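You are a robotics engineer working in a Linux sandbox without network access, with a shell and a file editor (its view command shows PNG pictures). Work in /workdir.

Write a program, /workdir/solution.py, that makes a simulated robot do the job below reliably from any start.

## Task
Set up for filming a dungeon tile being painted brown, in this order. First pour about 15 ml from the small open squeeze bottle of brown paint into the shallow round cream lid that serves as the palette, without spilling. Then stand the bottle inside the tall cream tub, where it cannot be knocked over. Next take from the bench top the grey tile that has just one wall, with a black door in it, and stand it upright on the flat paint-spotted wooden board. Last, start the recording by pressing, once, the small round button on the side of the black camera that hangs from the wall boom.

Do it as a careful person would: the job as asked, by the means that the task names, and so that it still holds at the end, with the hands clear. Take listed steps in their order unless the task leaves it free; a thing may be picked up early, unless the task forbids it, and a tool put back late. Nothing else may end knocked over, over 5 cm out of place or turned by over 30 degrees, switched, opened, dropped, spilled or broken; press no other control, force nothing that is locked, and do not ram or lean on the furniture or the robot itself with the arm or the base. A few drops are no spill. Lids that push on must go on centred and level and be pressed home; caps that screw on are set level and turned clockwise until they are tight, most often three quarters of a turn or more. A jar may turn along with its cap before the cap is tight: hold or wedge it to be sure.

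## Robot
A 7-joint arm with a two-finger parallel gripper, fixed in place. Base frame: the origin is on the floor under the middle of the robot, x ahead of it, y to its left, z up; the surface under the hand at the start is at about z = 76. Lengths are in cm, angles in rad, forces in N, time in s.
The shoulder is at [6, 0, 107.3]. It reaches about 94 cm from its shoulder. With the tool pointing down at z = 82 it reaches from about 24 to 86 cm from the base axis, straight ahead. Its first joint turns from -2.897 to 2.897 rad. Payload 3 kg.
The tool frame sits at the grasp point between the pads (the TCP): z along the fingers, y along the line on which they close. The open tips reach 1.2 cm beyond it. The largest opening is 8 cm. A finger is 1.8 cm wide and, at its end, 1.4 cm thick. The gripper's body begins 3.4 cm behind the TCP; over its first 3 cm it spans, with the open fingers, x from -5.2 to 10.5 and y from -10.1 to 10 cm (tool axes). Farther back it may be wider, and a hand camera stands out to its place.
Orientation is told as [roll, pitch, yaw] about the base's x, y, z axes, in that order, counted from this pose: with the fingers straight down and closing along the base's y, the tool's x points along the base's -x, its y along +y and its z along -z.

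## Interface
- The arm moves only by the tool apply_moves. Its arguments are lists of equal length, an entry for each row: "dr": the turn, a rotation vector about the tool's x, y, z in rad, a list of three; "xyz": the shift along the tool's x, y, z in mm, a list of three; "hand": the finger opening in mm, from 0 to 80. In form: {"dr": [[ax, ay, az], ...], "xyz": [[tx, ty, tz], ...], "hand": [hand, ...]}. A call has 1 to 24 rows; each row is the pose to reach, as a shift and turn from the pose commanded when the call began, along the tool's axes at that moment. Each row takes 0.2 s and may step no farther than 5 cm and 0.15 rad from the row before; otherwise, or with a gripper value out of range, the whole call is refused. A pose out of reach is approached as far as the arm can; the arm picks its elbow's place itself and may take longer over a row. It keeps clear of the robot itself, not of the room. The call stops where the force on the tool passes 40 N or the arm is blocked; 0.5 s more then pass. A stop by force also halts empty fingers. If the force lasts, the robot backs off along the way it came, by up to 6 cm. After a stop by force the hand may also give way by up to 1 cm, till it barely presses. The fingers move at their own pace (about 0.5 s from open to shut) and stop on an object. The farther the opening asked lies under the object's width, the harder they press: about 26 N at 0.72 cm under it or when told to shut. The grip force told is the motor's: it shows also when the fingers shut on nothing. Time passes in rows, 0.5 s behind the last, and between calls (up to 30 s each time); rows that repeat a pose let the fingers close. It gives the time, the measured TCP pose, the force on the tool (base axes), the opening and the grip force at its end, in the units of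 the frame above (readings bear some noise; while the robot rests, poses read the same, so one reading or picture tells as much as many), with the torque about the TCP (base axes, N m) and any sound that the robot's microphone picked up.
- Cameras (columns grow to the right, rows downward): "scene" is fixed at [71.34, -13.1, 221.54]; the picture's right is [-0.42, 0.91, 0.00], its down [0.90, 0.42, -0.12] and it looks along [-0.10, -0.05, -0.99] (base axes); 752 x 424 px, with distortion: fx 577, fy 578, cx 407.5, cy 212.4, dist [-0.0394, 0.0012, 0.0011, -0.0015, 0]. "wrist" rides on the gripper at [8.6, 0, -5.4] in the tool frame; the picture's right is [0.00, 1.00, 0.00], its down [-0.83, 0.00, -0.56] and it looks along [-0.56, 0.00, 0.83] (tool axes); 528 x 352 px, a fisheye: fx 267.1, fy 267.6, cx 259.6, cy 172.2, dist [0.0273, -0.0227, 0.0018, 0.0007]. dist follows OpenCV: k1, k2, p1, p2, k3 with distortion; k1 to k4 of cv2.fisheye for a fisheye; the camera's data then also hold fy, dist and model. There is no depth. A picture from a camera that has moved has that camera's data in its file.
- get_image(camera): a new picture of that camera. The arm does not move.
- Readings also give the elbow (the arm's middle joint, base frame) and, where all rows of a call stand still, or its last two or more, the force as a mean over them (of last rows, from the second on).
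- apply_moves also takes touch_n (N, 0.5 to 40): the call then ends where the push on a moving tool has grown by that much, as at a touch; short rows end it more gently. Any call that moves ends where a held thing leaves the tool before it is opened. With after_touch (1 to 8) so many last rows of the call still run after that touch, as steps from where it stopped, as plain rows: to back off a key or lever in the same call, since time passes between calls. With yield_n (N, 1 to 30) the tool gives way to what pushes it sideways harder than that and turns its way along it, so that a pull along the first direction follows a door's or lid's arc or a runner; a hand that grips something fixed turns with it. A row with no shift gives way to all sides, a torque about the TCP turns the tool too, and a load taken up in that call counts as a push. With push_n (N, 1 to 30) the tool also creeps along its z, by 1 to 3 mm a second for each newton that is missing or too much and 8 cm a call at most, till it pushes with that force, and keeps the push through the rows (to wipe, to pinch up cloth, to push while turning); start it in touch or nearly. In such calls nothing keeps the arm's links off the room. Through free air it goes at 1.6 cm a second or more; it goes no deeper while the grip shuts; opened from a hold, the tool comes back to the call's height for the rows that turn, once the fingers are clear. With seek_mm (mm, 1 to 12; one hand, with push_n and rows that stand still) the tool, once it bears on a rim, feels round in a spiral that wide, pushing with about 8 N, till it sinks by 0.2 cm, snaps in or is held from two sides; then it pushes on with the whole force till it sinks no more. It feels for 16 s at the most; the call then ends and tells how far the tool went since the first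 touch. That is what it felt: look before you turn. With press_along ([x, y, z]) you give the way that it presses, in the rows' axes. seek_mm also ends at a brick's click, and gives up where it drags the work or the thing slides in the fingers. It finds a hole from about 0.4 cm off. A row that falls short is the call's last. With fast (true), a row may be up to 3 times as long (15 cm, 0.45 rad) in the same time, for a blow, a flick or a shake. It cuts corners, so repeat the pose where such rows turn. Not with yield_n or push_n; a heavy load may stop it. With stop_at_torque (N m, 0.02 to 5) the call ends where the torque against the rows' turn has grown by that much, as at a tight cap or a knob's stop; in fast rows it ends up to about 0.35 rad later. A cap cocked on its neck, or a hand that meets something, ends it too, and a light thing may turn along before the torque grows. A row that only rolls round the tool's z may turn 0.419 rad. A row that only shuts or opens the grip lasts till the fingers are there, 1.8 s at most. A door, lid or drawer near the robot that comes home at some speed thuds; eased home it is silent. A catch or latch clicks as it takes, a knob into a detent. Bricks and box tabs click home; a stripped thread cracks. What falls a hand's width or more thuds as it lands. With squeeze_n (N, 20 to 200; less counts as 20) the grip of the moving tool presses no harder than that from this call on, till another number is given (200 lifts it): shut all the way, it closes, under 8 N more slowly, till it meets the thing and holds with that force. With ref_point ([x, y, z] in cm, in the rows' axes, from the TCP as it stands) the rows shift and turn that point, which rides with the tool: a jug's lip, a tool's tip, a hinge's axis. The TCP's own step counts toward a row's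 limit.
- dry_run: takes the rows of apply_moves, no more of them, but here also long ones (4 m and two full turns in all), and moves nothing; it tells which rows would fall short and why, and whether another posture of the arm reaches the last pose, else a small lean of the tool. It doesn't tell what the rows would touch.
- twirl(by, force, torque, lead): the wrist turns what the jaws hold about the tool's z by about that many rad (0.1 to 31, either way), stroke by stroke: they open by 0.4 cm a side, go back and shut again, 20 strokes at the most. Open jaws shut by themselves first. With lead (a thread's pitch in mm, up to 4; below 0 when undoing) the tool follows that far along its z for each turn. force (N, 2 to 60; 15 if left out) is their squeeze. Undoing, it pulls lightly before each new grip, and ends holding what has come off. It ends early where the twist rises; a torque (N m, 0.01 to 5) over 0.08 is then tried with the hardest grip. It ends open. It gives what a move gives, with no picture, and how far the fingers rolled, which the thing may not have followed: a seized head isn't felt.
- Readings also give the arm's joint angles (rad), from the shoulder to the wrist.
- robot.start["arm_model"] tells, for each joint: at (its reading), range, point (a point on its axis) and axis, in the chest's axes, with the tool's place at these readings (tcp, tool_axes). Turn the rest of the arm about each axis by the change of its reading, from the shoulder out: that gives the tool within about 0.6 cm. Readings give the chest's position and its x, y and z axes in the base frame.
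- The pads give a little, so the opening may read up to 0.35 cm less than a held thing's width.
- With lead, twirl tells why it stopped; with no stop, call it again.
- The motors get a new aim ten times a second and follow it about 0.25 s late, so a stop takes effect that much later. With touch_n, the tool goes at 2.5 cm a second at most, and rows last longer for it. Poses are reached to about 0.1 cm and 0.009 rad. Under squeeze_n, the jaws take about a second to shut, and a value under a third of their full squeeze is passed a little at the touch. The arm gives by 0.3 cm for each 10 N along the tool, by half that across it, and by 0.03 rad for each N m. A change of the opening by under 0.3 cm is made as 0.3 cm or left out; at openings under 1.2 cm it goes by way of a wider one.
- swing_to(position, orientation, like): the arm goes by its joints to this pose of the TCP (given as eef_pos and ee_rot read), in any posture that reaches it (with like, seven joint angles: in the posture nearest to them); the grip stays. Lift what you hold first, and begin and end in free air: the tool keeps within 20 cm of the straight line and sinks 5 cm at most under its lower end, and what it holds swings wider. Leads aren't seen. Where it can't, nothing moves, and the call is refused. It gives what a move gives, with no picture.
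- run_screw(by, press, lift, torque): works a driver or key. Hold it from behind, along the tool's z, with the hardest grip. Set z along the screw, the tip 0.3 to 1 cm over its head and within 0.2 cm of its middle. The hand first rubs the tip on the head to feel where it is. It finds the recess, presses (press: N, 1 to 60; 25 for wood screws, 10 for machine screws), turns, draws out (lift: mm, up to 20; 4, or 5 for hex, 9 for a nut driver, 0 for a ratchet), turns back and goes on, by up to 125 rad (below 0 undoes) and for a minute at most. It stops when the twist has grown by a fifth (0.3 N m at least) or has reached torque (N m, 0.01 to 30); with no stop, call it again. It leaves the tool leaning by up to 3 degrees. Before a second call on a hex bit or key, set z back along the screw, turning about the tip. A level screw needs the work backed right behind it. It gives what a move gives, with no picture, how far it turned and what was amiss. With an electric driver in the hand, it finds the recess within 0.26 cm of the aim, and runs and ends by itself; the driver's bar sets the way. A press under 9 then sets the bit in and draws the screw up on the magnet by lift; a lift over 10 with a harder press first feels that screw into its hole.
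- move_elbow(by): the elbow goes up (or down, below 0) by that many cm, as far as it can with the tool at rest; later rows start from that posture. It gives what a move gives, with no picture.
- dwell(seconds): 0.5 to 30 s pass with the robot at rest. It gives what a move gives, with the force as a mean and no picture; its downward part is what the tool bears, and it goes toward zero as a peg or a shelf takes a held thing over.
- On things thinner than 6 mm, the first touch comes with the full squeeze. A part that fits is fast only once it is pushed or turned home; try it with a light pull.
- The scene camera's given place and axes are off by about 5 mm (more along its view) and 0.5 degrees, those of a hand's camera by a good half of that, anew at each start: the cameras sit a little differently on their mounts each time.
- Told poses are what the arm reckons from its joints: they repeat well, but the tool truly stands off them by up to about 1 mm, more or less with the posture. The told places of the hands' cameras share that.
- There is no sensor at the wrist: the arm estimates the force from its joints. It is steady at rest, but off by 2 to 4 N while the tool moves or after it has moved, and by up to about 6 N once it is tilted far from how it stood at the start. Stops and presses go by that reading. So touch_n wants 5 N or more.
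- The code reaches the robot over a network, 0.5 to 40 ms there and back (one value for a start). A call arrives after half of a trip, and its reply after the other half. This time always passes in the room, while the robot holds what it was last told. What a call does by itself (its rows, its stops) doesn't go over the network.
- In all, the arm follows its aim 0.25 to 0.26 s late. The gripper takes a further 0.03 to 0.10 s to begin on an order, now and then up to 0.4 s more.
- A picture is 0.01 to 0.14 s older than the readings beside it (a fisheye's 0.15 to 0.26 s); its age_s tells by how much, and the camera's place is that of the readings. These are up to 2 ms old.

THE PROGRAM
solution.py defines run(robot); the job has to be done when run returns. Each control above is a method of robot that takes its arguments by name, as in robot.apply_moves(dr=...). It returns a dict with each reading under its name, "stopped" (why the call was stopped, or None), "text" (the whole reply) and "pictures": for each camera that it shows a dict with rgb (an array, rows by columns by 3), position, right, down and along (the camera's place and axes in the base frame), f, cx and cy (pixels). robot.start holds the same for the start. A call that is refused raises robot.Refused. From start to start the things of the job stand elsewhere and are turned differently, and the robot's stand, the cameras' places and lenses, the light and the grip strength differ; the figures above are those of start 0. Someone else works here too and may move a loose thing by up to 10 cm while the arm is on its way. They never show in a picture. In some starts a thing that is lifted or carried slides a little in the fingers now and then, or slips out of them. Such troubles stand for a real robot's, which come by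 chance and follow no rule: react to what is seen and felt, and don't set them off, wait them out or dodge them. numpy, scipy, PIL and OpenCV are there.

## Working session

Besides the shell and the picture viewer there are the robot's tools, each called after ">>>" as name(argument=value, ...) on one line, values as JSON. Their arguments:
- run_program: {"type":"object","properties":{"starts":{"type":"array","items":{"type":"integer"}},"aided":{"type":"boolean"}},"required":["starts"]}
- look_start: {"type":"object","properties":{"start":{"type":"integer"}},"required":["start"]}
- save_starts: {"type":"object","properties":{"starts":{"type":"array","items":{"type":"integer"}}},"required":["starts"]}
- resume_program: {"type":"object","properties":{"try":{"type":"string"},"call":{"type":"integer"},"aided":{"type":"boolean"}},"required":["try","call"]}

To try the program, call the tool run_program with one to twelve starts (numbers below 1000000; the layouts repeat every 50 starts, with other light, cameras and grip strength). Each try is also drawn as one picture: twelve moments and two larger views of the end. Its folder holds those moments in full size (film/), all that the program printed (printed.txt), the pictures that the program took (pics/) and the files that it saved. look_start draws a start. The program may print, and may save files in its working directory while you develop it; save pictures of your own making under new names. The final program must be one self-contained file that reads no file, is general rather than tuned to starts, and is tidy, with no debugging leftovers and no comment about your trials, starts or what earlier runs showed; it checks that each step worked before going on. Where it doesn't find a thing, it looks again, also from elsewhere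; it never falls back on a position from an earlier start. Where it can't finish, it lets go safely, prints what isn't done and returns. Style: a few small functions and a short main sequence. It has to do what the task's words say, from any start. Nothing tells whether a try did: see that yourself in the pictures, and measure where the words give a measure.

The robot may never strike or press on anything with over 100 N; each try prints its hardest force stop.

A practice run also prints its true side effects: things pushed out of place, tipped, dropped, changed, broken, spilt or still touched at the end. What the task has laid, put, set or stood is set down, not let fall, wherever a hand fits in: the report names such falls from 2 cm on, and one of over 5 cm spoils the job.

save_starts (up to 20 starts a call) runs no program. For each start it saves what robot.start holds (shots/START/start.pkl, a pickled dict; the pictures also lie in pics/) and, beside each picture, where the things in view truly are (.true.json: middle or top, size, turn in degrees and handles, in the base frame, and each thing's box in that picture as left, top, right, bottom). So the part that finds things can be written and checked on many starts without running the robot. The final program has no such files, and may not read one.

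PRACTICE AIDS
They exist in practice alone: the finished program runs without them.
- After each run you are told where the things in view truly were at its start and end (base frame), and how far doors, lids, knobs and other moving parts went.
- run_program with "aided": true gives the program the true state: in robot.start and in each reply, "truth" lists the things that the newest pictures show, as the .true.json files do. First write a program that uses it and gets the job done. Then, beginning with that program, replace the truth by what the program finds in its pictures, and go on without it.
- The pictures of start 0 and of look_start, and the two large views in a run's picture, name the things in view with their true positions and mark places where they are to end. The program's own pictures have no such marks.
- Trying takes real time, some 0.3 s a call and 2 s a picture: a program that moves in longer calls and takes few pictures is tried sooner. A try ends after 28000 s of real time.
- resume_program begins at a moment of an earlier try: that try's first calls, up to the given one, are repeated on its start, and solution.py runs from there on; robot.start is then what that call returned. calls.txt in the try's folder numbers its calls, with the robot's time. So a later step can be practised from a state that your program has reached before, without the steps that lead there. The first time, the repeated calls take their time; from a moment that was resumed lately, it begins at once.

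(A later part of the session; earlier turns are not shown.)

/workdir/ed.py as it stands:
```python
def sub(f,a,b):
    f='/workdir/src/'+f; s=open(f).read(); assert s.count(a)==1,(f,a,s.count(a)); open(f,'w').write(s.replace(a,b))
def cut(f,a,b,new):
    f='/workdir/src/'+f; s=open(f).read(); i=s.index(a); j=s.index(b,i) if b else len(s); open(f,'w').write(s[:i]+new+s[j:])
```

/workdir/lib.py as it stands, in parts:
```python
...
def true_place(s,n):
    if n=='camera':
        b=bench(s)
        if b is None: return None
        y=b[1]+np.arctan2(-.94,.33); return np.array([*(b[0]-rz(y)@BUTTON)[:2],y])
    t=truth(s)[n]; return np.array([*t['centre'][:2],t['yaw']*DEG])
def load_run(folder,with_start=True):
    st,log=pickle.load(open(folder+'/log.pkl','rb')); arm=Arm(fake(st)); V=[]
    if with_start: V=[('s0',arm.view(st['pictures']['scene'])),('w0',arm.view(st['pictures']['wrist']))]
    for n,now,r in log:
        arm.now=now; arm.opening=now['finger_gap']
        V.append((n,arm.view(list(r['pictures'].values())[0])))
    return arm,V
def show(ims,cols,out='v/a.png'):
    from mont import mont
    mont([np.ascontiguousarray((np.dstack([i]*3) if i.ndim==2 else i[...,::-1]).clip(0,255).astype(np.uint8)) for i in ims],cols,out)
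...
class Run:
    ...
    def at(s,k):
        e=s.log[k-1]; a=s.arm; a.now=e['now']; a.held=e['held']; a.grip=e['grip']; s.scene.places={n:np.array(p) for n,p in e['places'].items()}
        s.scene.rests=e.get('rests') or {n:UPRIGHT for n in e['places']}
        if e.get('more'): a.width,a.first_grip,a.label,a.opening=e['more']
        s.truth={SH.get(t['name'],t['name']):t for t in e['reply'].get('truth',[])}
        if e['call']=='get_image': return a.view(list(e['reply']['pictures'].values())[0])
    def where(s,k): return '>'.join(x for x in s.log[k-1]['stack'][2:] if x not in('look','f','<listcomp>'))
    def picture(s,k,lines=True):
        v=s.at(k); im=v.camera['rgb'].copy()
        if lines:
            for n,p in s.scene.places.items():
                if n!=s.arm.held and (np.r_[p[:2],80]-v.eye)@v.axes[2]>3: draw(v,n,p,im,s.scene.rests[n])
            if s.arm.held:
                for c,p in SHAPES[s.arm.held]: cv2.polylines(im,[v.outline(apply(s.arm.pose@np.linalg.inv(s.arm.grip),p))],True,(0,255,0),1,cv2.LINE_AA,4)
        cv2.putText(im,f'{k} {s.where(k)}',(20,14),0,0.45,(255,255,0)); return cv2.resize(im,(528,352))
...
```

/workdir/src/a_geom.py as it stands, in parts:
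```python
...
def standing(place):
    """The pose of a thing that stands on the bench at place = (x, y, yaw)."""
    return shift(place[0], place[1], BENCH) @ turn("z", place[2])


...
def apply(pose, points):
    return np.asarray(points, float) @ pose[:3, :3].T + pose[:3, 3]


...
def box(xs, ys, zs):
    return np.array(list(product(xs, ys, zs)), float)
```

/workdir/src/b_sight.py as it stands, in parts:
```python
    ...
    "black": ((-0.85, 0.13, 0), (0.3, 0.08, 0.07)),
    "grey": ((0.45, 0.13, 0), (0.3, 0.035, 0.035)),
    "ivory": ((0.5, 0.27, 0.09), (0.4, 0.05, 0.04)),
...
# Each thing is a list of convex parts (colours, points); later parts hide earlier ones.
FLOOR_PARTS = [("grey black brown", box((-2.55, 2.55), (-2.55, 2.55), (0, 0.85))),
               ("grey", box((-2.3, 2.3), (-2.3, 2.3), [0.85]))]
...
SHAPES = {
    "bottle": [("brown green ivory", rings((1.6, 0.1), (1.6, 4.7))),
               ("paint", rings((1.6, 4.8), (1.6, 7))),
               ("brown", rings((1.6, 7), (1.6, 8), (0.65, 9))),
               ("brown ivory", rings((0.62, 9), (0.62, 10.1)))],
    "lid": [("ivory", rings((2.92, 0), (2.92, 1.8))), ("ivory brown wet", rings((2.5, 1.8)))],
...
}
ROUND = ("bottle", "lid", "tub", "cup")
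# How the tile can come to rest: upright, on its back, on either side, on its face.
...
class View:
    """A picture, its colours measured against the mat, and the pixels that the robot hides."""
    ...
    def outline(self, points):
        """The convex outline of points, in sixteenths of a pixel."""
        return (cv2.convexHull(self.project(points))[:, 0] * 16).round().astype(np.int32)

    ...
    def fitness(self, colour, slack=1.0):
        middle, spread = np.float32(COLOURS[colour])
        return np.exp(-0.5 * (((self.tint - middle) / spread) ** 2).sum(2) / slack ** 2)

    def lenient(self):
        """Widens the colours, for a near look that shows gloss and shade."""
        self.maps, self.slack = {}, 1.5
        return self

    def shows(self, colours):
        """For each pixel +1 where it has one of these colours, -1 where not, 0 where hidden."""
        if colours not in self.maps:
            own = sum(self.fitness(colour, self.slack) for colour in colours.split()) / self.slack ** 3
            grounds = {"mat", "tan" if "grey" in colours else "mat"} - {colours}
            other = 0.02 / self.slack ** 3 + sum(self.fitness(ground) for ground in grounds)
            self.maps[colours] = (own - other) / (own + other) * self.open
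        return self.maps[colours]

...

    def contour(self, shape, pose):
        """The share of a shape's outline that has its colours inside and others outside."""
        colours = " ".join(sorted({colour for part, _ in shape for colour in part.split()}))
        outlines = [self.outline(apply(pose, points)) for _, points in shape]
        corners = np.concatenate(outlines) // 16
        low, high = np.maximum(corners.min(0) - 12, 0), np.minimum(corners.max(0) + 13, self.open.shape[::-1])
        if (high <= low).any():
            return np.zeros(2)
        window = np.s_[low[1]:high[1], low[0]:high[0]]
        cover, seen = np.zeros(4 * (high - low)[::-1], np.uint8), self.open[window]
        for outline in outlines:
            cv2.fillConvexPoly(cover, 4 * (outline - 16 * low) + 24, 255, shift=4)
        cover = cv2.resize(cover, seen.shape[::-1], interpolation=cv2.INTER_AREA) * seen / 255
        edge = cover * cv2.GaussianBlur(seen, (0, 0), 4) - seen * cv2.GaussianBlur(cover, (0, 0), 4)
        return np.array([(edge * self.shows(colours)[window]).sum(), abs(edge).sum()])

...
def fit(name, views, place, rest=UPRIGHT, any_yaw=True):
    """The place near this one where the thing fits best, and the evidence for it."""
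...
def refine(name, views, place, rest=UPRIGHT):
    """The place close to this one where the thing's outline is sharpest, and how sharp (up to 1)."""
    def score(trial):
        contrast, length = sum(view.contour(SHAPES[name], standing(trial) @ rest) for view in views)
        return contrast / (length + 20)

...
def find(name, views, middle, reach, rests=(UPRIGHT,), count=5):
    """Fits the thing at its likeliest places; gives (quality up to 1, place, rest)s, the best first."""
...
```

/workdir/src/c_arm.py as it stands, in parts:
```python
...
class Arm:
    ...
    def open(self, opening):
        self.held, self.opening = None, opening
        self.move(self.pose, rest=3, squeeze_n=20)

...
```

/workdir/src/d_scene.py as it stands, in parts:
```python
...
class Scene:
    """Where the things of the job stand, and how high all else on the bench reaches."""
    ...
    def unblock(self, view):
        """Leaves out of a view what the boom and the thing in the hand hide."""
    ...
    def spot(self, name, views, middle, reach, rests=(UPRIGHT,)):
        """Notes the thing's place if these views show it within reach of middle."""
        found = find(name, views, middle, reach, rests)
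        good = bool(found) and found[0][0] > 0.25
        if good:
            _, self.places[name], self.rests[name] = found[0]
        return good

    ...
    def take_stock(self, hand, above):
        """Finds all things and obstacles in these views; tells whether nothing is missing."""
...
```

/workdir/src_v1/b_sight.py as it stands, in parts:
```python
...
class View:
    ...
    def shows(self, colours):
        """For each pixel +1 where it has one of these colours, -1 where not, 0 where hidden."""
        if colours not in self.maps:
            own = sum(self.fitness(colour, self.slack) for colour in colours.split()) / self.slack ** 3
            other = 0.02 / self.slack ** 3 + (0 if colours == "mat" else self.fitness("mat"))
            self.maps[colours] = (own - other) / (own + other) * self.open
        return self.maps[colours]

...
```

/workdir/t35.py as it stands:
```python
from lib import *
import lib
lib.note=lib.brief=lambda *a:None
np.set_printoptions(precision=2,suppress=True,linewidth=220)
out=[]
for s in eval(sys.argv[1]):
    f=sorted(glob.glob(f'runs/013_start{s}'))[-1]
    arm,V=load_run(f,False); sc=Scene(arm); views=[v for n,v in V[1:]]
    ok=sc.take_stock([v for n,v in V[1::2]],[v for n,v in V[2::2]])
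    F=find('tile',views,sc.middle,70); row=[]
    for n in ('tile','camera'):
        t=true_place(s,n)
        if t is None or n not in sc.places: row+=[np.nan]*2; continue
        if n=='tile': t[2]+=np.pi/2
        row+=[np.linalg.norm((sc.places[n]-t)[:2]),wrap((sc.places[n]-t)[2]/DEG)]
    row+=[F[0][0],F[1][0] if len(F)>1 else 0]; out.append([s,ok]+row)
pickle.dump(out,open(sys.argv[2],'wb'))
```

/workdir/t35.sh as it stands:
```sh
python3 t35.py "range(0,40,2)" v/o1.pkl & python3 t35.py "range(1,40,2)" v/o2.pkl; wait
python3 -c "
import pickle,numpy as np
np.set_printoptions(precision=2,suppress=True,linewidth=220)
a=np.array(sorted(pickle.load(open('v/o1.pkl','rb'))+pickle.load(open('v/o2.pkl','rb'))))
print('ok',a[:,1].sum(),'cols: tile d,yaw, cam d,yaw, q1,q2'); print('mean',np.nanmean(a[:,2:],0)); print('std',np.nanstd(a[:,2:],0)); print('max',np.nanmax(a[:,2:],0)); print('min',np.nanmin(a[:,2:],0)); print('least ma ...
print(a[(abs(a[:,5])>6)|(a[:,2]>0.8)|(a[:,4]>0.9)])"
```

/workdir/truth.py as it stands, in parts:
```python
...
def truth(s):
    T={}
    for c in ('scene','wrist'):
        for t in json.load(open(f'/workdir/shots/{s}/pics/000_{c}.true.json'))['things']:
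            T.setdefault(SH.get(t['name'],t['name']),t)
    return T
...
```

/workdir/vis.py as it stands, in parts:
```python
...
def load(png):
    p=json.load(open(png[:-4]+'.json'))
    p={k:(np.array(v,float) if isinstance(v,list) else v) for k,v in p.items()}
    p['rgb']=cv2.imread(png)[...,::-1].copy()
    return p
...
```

```bash
cd /workdir && ls runs | tr '\n' ' '; python3 - <<'EOF'
import glob
print(len(glob.glob('runs/013_*')))
EOF
```

```text
002_start1 004_start0 005_start0 006_start0 007_start24 008_start24 009_start24 010_start24 011_start20 011_start35 012_start1 012_start12 012_start13 012_start2 012_start20 012_start23 012_start27 012_start35 012_start39 012_start5 012_start6 012_start7 013_start0 013_start1 013_start12 013_start14 013_start2 013_start20 013_start27 013_start3 013_start4 013_start5 014_start0 014_start24 015_start0 016_start0 017_start0 018_start0 018_start24 019_start0 019_start24 020_start0 021_start0 022_start0 023_start0 024_start0 025_start24 026_start24 027_start0 027_start1 027_start3 028_start0 028_start1 028_start24 028_start3 029_start24 030_start3 031_start0 032_start1 032_start2 032_start4 032_start5 032_start6 032_start7 033_start1 033_start10 033_start11 033_start12 033_start13 033_start2 033_start8 033_start9 034_start11 034_start13 034_start14 034_start15 034_start16 034_start8 10
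```

```bash
cd /workdir && export OMP_NUM_THREADS=1 OPENBLAS_NUM_THREADS=1; cat >> lib.py <<'EOF'
def survey_views(s):
    f=sorted(g for g in glob.glob(f'runs/*_start{s}') if os.path.exists(g+'/log.pkl') and (g[5:8]>='032' or g[5:8] in('013','028')))
    if not f: return None
    f=f[-1]
    if f[5:8]=='013': arm,V=load_run(f,False); V=[v for n,v in V[1:]]
    else: r=Run(f[5:]); arm=r.arm; V=[r.at(k) for k in r.pics if r.where(k)=='survey']
    return arm,V
import os
EOF
python3 - <<'EOF'
s=open('t35.py').read()
s=s.replace("""    f=sorted(glob.glob(f'runs/013_start{s}'))[-1]
    arm,V=load_run(f,False); sc=Scene(arm); views=[v for n,v in V[1:]]
    ok=sc.take_stock([v for n,v in V[1::2]],[v for n,v in V[2::2]])
""","""    if not (x:=survey_views(s)): continue
    arm,V=x; sc=Scene(arm); views=V[::2]+V[1::2][-2:]
    ok=sc.take_stock(V[::2],V[1::2][-2:])
""")
open('t35.py','w').write(s)
from ed import *
cut('b_sight.py',"            grounds = {","            self.maps[colours] = (own",'''            other = 0.02 / self.slack ** 3 + (0 if colours == "mat" else self.fitness("mat"))
''')
EOF
time sh t35.sh
python3 - <<'EOF'
from ed import *
sub('b_sight.py','"grey": ((0.45, 0.13, 0), (0.3, 0.035, 0.035)),','"grey": ((0.3, 0.135, 0), (0.38, 0.038, 0.035)),')
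sub('b_sight.py','("grey black brown", box((-2.55, 2.55), (-2.55, 2.55), (0, 0.85)))','("grey black", box((-2.55, 2.55), (-2.55, 2.55), (0.4, 0.85)))')
sub('b_sight.py','''for colour in part.split()}))''','''for colour in part.split()} - {"black"}))''')
sub('b_sight.py','''"""The share of a shape's outline that has its colours inside and others outside."""''','''"""The share of a shape's outline that has its colours (but not the shadows' black) only inside."""''')
EOF
time sh t35.sh; python3 t33.py "[(0.4,'grey')]" np.pi/2
```

```text
ok 20.0 cols: tile d,yaw, cam d,yaw, q1,q2
mean [ 0.43 -0.07  0.52 -1.38  0.54  0.25]
std [0.24 2.23 0.33 2.33 0.05 0.07]
max [0.88 5.92 1.35 3.57 0.63 0.39]
min [ 0.12 -3.16  0.04 -7.89  0.45  0.13]
least margin [0.09 0.13 0.19 0.19]
[[ 4.    1.    0.88 -0.78   nan   nan  0.58  0.17]
 [ 5.    1.    0.83 -0.7   0.23 -0.05  0.55  0.31]
 [ 6.    1.    0.28 -0.08  1.35 -1.48  0.56  0.3 ]
 [10.    1.    0.88  5.92  0.39  3.57  0.57  0.28]
 [13.    1.    0.59 -1.57  0.44 -7.89  0.52  0.14]
 [16.    1.    0.56 -0.97  0.9  -0.8   0.63  0.36]]
ok 20.0 cols: tile d,yaw, cam d,yaw, q1,q2
mean [ 0.43  0.26  0.52 -1.38  0.53  0.27]
std [0.24 2.57 0.33 2.33 0.08 0.1 ]
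max [0.93 5.89 1.35 3.57 0.64 0.46]
min [ 0.13 -4.59  0.04 -7.89  0.36  0.09]
least margin [0.03 0.1  0.11 0.15]
[[ 4.    1.    0.88  0.65   nan   nan  0.54  0.24]
 [ 5.    1.    0.93 -2.14  0.23 -0.05  0.62  0.27]
 [ 6.    1.    0.38 -0.08  1.35 -1.48  0.62  0.17]
 [13.    1.    0.59 -0.81  0.44 -7.89  0.55  0.35]
 [16.    1.    0.43 -0.97  0.9  -0.8   0.64  0.46]]
   033_start1 64 reach [ 0.57 -0.25  1.57] 0.6
   033_start1 66 take [ 0.62 -0.15  1.57] 0.48
   034_start14 74 take [-0.83  1.15  1.58] 0.53
   034_start8 65 reach [ 0.57 -0.18  1.55] 0.6
0.4 grey reach 21 mean [-0.18  0.01 89.93  0.59] std [0.2  0.14 0.74 0.03] minq 0.51
0.4 grey take 19 mean [-0.11 -0.   89.95  0.52] std [0.19 0.1  1.08 0.04] minq 0.45
0.4 grey move_tile 5 mean [-0.02 -0.07 89.37  0.56] std [0.11 0.08 2.   0.04] minq 0.5
real	4m43.225s
user	8m28.375s
sys	0m2.195s

real	4m34.682s
user	8m18.217s
sys	0m1.952s
```

```bash
cd /workdir && export OMP_NUM_THREADS=1 OPENBLAS_NUM_THREADS=1; python3 - <<'EOF'
from ed import *
sub('b_sight.py','"grey": ((0.3, 0.135, 0), (0.38, 0.038, 0.035)),','"grey": ((0.45, 0.13, 0), (0.3, 0.035, 0.035)),\n    "stone": ((0.25, 0.14, 0), (0.4, 0.04, 0.035)),')
cut('b_sight.py','    def contour','        corners = np.concatenate(outlines) // 16\n        low, high','''    def contour(self, shape, pose, colours):
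        """The contrast in these colours across a shape's outline, and the most that it could be."""
        outlines = [self.outline(apply(pose, points)) for _, points in shape]
''')
sub('b_sight.py','view.contour(SHAPES[name], standing(trial) @ rest)','view.contour(SHAPES[name], standing(trial) @ rest, OUTLINES[name])')
sub('b_sight.py','ROUND = (','''OUTLINES = {"bottle": "brown green ivory paint", "lid": "brown ivory wet", "tub": "cream", "board": "tan",
            "tile": "stone"}  # the colours that end at a thing's outline
ROUND = (''')
EOF
cat > t36.py <<'EOF'
from lib import *
import lib
lib.note=lib.brief=lambda *a:None
out={}
for s in eval(sys.argv[1]):
    if not (x:=survey_views(s)): continue
    arm,V=x; sc=Scene(arm); hand,above=V[::2],V[1::2][-2:]; views=hand+above
    sc.spot("camera", views, sc.middle, 70); sc.spot("board", [sc.unblock(view) for view in views], sc.middle, 70)
    a,b=(fit("board", some, sc.places["board"], any_yaw=False)[0] for some in (hand, above))
    for v in above: v.eye=v.eye+(a-b)*(1,1,0)
    out[s]=(sc.middle,[(v.camera,v.eye,v.open>0) for v in views])
pickle.dump(out,open(sys.argv[2],'wb'))
EOF
python3 t36.py "range(0,40,2)" v/s0.pkl & python3 t36.py "range(1,40,2)" v/s1.pkl; wait
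cat > t37.py <<'EOF'
from lib import *
np.set_printoptions(precision=2,suppress=True,linewidth=220)
OUTLINES.update({'corner tile':'stone','floor tile':'stone'})
for s,(mid,L) in pickle.load(open(f'v/s{sys.argv[1]}.pkl','rb')).items():
    views=[]
    for c,eye,op in L: v=View(c); v.eye=eye; v.open=np.float32(op); views.append(v)
    t0=time.time(); F=find('tile',views,mid,70); t=true_place(s,'tile'); t0=time.time()-t0
    print(s,round(t0),' | '.join(f"{'*' if np.linalg.norm((p-t)[:2])<2 else ''}{q:.2f} c{refine('tile',views[:-2],p)[1]:.2f} {p[:2].round().astype(int)}" for q,p,_ in F[:3]),flush=True)
EOF
python3 t37.py 0 > o1.txt & python3 t37.py 1 > o2.txt; wait; cat o1.txt o2.txt
```

```text
0 5 *0.59 c0.63 [59  9] | 0.24 c0.50 [95 24] | 0.06 c0.32 [76 22]
2 5 *0.41 c0.50 [20 66] | 0.25 c0.60 [50 36] | 0.16 c0.59 [72 73]
4 5 *0.58 c0.62 [49 26] | 0.18 c0.43 [54 80] | 0.08 c0.55 [89  4]
6 4 *0.57 c0.55 [32 71] | 0.22 c0.42 [-10  80] | 0.08 c0.39 [ 10 102]
8 3 *0.54 c0.65 [20 44] | 0.22 c0.46 [29 97] | 0.17 c0.58 [64 22]
10 3 *0.57 c0.64 [53 48] | 0.28 c0.59 [78 15] | 0.18 c0.39 [42 78]
12 5 *0.60 c0.66 [62 25] | 0.24 c0.46 [90 49] | 0.21 c0.29 [81 40]
14 4 *0.48 c0.61 [ 4 55] | 0.29 c0.42 [-10  80] | 0.24 c0.51 [-19  90]
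16 4 *0.63 c0.62 [62  9] | 0.38 c0.47 [50 85] | 0.15 c0.47 [38 58]
20 5 *0.49 c0.58 [58 24] | 0.36 c0.47 [94 11] | 0.15 c0.56 [52  0]
24 5 *0.45 c0.63 [51 61] | 0.34 c0.61 [64 22] | 0.31 c0.39 [28 98]
1 5 *0.62 c0.67 [ 1 63] | 0.28 c0.43 [-30 100] | 0.06 c0.64 [50 72]
3 6 *0.59 c0.65 [61 55] | 0.10 c0.58 [81 12] | 0.05 c0.35 [ 70 -11]
5 5 *0.56 c0.63 [33 74] | 0.31 c0.41 [80 66] | 0.25 c0.57 [57 29]
7 4 *0.58 c0.65 [53 27] | 0.30 c0.44 [50 85] | 0.19 c0.55 [86  8]
9 5 *0.52 c0.58 [61 49] | 0.18 c0.38 [49 71] | 0.12 c0.33 [38 70]
11 5 *0.50 c0.68 [53 56] | 0.24 c0.34 [76 70] | 0.23 c0.44 [35 92]
13 5 *0.53 c0.60 [48 42] | 0.16 c0.43 [46 80] | 0.03 c0.54 [82  4]
15 4 *0.56 c0.57 [18 75] | 0.22 c0.44 [75 75] | 0.04 c0.63 [50 37]
27 4 *0.48 c0.67 [ 5 76] | 0.29 c0.65 [43 44] | 0.03 c0.59 [66 82]
```

```bash
cd /workdir && ls runs/034_start13; grep -v "^inhand\|^slide\|^confirm" runs/034_start13/notes.txt | head -40; cat truth.py; tail -c 1500 runs/034_start13/printed.txt
```

```text
calls.txt
film
film.png
log.pkl
notes.txt
pics
printed.txt
solution.py
pour option [5.24 0.6  4.4 ]
STOP 30 pour_portion stopped in row 9: the arm was blocked; the commanded pose is now the measur
TROUBLE the arm was stopped: stopped in row 9: the arm was blocked; th
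tight
STOP 36 set_down stopped in row 13: the force on the tool changed by as much as was asked; t
down True [ 0.05  0.03 -0.02] [0.5, -0.9, 1.7]
MOVED earth stone paint bottle [69.   6.  84.3]->[82.1 26.6 81.1] tilt 0 call 42
pour option [5.24 0.6  4.4 ]
STOP 52 pour_portion stopped in row 9: the arm was blocked; the commanded pose is now the measur
STOP 53 pour_portion stopped in row 2: the arm was blocked; the commanded pose is now the measur
TROUBLE the arm was stopped: stopped in row 2: the arm was blocked; th
tight
down False [0.05 0.01 0.02] [-0.9, 1.1, 5.2]
MOVED earth stone paint bottle [69.   6.5 84.3]->[82.1 26.6 81.1] tilt 0 call 67
pour option [ 1.31 -0.9   6.5 ]
(86.2)
  covered 1.0 rim 2.81 level 0.81
ml 10.6
pour option [ 1.31 -0.9   6.5 ]
(87.5)
  covered 1.0 rim 2.79 level 1.0
ml 14.3
follow [ 0.  -0.1  3.2]
follow [-0.1 -0.  -1. ]
down False [-0.    0.06 -0.32] [0.1, -1.1, -0.1]
MOVED earth stone paint bottle [67.9 43.5 91.2]->[68.1 43.7 81.5] tilt 0 call 118
STOP 132 set_down stopped in row 13: the force on the tool changed by as much as was asked; t
down True [-0.01 -0.05  0.05] [2.2, -1.9, 0.5]
MOVED single doorway tile [52.3 16.9 88.5]->[52.1 17.  79.5] tilt 0 call 136
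lost tile [-1.05  1.    0.09] 0.07
TROUBLE the tile isn't to be found
lost tile [-0.33  0.6   0.15] 0.07
TROUBLE the tile isn't to be found
lost tile [ 0.73 -1.1   0.12] 0.05
found tile [51.8 17.  76. ] up [0. 0. 1.]
lost tile [ 0.8   0.15 -0.09] 0.07
found tile [51.8 17.1 76. ] up [0. 0. 1.]
lost tile [-0.3  -0.05  0.05] 0.08
TROUBLE the tile isn't to be found
lost tile [ 0.5  -0.3   0.08] 0.06
import pickle,json,numpy as np,os
from vis import *
SH={'earth stone paint bottle':'bottle','palette lid':'lid','cream mixing tub':'tub','single doorway tile':'tile','drying board':'board','overhead camera record key':'key','overhead camera':'cam'}
def truth(s):
    T={}
    for c in ('scene','wrist'):
        for t in json.load(open(f'/workdir/shots/{s}/pics/000_{c}.true.json'))['things']:
            T.setdefault(SH.get(t['name'],t['name']),t)
    return T
def rz(a): return np.array([[np.cos(a),-np.sin(a),0],[np.sin(a),np.cos(a),0],[0,0,1]])
def start(s): return pickle.load(open(f'/workdir/shots/{s}/start.pkl','rb'))
def bench(s):
    "key xy (z=0), yaw"
    if os.path.exists('/workdir/bench.json'):
        B=json.load(open('/workdir/bench.json'))
        if str(s) in B: return np.array(B[str(s)][:2]+[0]),B[str(s)][2]
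    T=truth(s); q=np.pi/4
    if 'key' in T:
        a=T['key']['axis']; y=np.round((np.arctan2(a[1],a[0])-np.arctan2(-.94,.33))/q)*q
        return np.array(T['key']['centre'])*[1,1,0],y
    if 'cam' in T:
        a=T['cam']['axis']; y=np.round((np.arctan2(a[1],a[0])-np.arctan2(-.31,-.9))/q)*q
        y=(y+np.pi)%(2*np.pi)-np.pi
        return (np.array(T['cam']['centre'])+rz(y)@[1.7,2.9,0])*[1,1,0],y
STOP 30 pour_portion stopped in row 9: the arm was blocked; the commanded pose is now the measur | TROUBLE the arm was stopped: stopped in row 9: the arm was blocked; th | tight | STOP 52 pour_portion stopped in row 9: the arm was blocked; the commanded pose is now the measur | STOP 53 pour_portion stopped in row 2: the arm was blocked; the commanded pose is now the measur | TROUBLE the arm was stopped: stopped in row 2: the arm was blocked; th | tight | (86.2) | ml 10.6 | (87.5) | ml 14.3 | follow [ 0.  -0.1  3.2] | follow [-0.1 -0.  -1. ] | lost tile [-1.05  1.    0.09] 0.07 | TROUBLE the tile isn't to be found | lost tile [-0.33  0.6   0.15] 0.07 | TROUBLE the tile isn't to be found | lost tile [ 0.73 -1.1   0.12] 0.05 | found tile [51.8 17.  76. ] up [0. 0. 1.] | lost tile [ 0.8   0.15 -0.09] 0.07 | found tile [51.8 17.1 76. ] up [0. 0. 1.] | lost tile [-0.3  -0.05  0.05] 0.08 | TROUBLE the tile isn't to be found | lost tile [ 0.5  -0.3   0.08] 0.06 | found tile [51.8 17.1 76. ] up [0. 0. 1.] | lost tile [ 0.75 -0.28  0.01] 0.07 | found tile [51.8 17.  76. ] up [0. 0. 1.] | lost tile [ 0.   -0.05 -0.05] 0.07 | EXC Trouble("the tile isn't to be found") attempt>move_tile>take>reach>confirm>search | cpu 188
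```

```bash
cd /workdir && export OMP_NUM_THREADS=1 OPENBLAS_NUM_THREADS=1; cat > t38.py <<'EOF'
from lib import *
ims=[]
for s in (8,14,16):
    r=Run(f'034_start{s}'); ks=[k for k in r.pics if r.where(k).endswith('pour_portion>reach>confirm')][:1]+[k for k in r.pics if r.where(k).endswith('pour_portion')][:2]
    ims+=[r.picture(k) for k in ks]
show(ims,3)
r=Run('034_start14')
for k in range(62,84):
    e=r.log[k-1]; r.at(k); T=r.truth.get('tile')
    print(k,e['call'],e['reply'].get('time_s'),np.round(e['now']['eef_pos']),T and T['centre'],r.where(k)[-25:])
EOF
python3 t38.py
```

```text
62 apply_moves 125.5 [44. 76. 94.] [3.8, 55.0, 78.9] attempt>stow_bottle>move
63 apply_moves 128.6 [43. 76. 88.] [3.8, 55.0, 78.9] stow_bottle>set_down>move
64 apply_moves 131.7 [43. 76. 86.] [3.8, 55.0, 78.9] stow_bottle>set_down>move
65 apply_moves 133.2 [43. 76. 86.] [3.8, 55.0, 78.9] bottle>set_down>open>move
66 apply_moves 135.0 [43. 76. 90.] [3.8, 55.0, 78.9] stow_bottle>set_down>move
67 apply_moves 136.3 [41. 72. 95.] [3.8, 55.0, 78.9] stow_bottle>set_down>move
68 get_image None [41. 72. 95.] [3.8, 55.0, 78.9] attempt>stow_bottle
69 apply_moves 142.4 [41. 72. 95.] [3.8, 55.0, 78.9] >move_tile>take>open>move
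70 swing_to 144.4 [20. 68. 93.] [3.8, 55.0, 78.9] ake>reach>go>travel>swing
71 swing_to 145.8 [ 6. 54. 92.] [3.8, 55.0, 78.9] ake>reach>go>travel>swing
72 get_image None [ 6. 54. 92.] [3.8, 55.0, 78.9] e_tile>take>reach>confirm
73 apply_moves 147.6 [ 6. 54. 86.] [7.6, 50.5, 78.9] tempt>move_tile>take>move
74 get_image None [ 6. 54. 86.] [7.6, 50.5, 78.9] pt>move_tile>take>confirm
75 swing_to 149.9 [-0. 48. 94.] [8.9, 48.9, 78.9] arch>gaze>go>travel>swing
76 get_image None [-0. 48. 94.] [8.9, 48.9, 78.9] _tile>take>confirm>search
77 get_image None [-0. 48. 94.] [8.9, 48.9, 78.9] _tile>take>confirm>search
78 swing_to 156.4 [ 2. 50. 94.] [8.9, 48.9, 78.9] arch>gaze>go>travel>swing
79 swing_to 158.1 [ 5. 52. 95.] [8.9, 48.9, 78.9] arch>gaze>go>travel>swing
80 swing_to 159.7 [ 7. 53. 95.] [8.9, 48.9, 78.9] arch>gaze>go>travel>swing
81 swing_to 161.3 [10. 55. 94.] [8.9, 48.9, 78.9] arch>gaze>go>travel>swing
82 swing_to 163.0 [13. 56. 94.] [8.9, 48.9, 78.9] arch>gaze>go>travel>swing
83 get_image None [13. 56. 94.] [8.9, 48.9, 78.9] _tile>take>confirm>search
```

View /workdir/v/a.png

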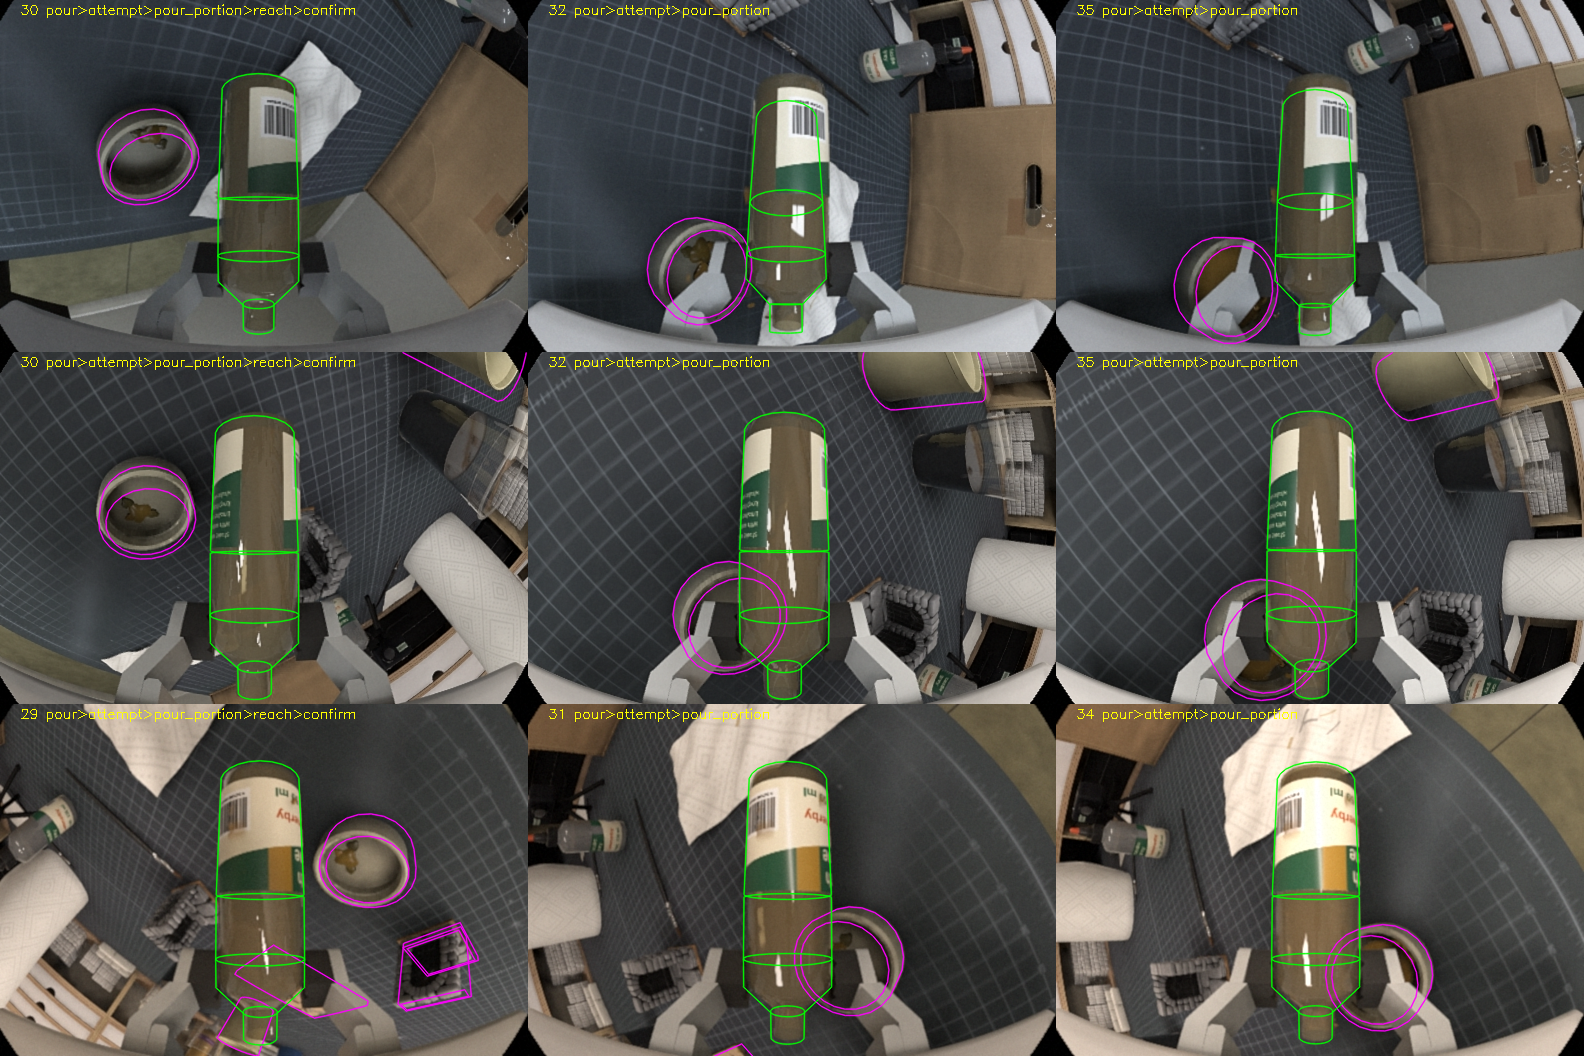

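```bash
cd /workdir && export OMP_NUM_THREADS=1 OPENBLAS_NUM_THREADS=1; cat > t39.py <<'EOF'
from lib import *
np.set_printoptions(precision=2,suppress=True,linewidth=220)
for f in '034_start8,034_start11,034_start13,034_start14,034_start15,034_start16,033_start1,033_start2,033_start9,033_start10,033_start12,032_start4,032_start5,032_start6,032_start7'.split(','):
    r=Run(f); out=[]; prev=''
    for k in r.pics:
        w=r.where(k); name={'pour_portion':'lid','stow_bottle':'tub'}.get(w.split('>')[-1])
        if name and w!=prev and r.log[k-1]['held']:
            v=r.at(k); v=r.scene.unblock(v).lenient(); p=r.scene.places[name]
            c,l=v.contour(SHAPES[name],standing(p),OUTLINES[name]); q,s=refine(name,[v],p)
            far=[refine(name,[v],p+(3*np.cos(a),3*np.sin(a),0)) for a in np.arange(4)*1.57]
            out.append(f"{name} {c/(l+1e-3):.2f} len {l:.0f} ref {(q-p)[:2].round(1)} {s:.2f} off {max(v.contour(SHAPES[name],standing(p+(2*np.cos(a),2*np.sin(a),0)),OUTLINES[name])[0]/l for a in np.arange(8)*.785):.2f}")
        prev=w
    print(f,' | '.join(out))
EOF
python3 t39.py
```

```text
034_start8 lid 0.77 len 496 ref [ 0. -0.] 0.80 off 0.10 | tub 0.63 len 605 ref [-0.1  0. ] 0.78 off 0.08
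034_start11 lid 0.61 len 558 ref [-0.1 -0.1] 0.82 off 0.07 | lid 0.62 len 553 ref [0.1 0. ] 0.81 off 0.07 | tub 0.64 len 557 ref [-0.3 -0. ] 0.64 off 0.14
034_start13 lid 0.51 len 507 ref [-0.1 -0.1] 0.76 off 0.07 | lid 0.79 len 504 ref [0. 0.] 0.78 off 0.08 | tub 0.51 len 560 ref [ 0.1 -0.1] 0.64 off 0.22
034_start14 lid 0.77 len 388 ref [-0.  0.] 0.78 off 0.06 | lid 0.82 len 426 ref [0.  0.1] 0.81 off 0.04 | tub 0.46 len 517 ref [-0.   0.1] 0.54 off 0.12
034_start15 lid 0.81 len 415 ref [-0.  0.] 0.78 off 0.07 | lid 0.81 len 411 ref [ 0. -0.] 0.78 off 0.11 | tub 0.51 len 546 ref [-0.1  0. ] 0.61 off 0.16
034_start16 lid 0.60 len 383 ref [-0.1 -0. ] 0.79 off 0.06 | lid 0.69 len 406 ref [-0.  -0.1] 0.80 off 0.06 | tub 0.36 len 589 ref [-0.1  0.2] 0.78 off 0.10
033_start1 tub 0.74 len 693 ref [0.1 0.1] 0.83 off 0.31
033_start2 tub 0.79 len 621 ref [-0. -0.] 0.80 off 0.32
033_start9 tub 0.66 len 644 ref [-0.1 -0.1] 0.82 off 0.27
033_start10 tub 0.83 len 666 ref [0.1 0. ] 0.83 off 0.06
033_start12 tub 0.82 len 627 ref [0. 0.] 0.81 off 0.06
032_start4 tub 0.68 len 817 ref [-0.   0.1] 0.83 off 0.08
032_start5 tub 0.67 len 847 ref [-0.1 -0.2] 0.77 off 0.22
032_start6 tub 0.72 len 856 ref [-0.1 -0.1] 0.80 off 0.24
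032_start7 tub 0.69 len 897 ref [0.1 0.2] 0.76 off 0.24
```

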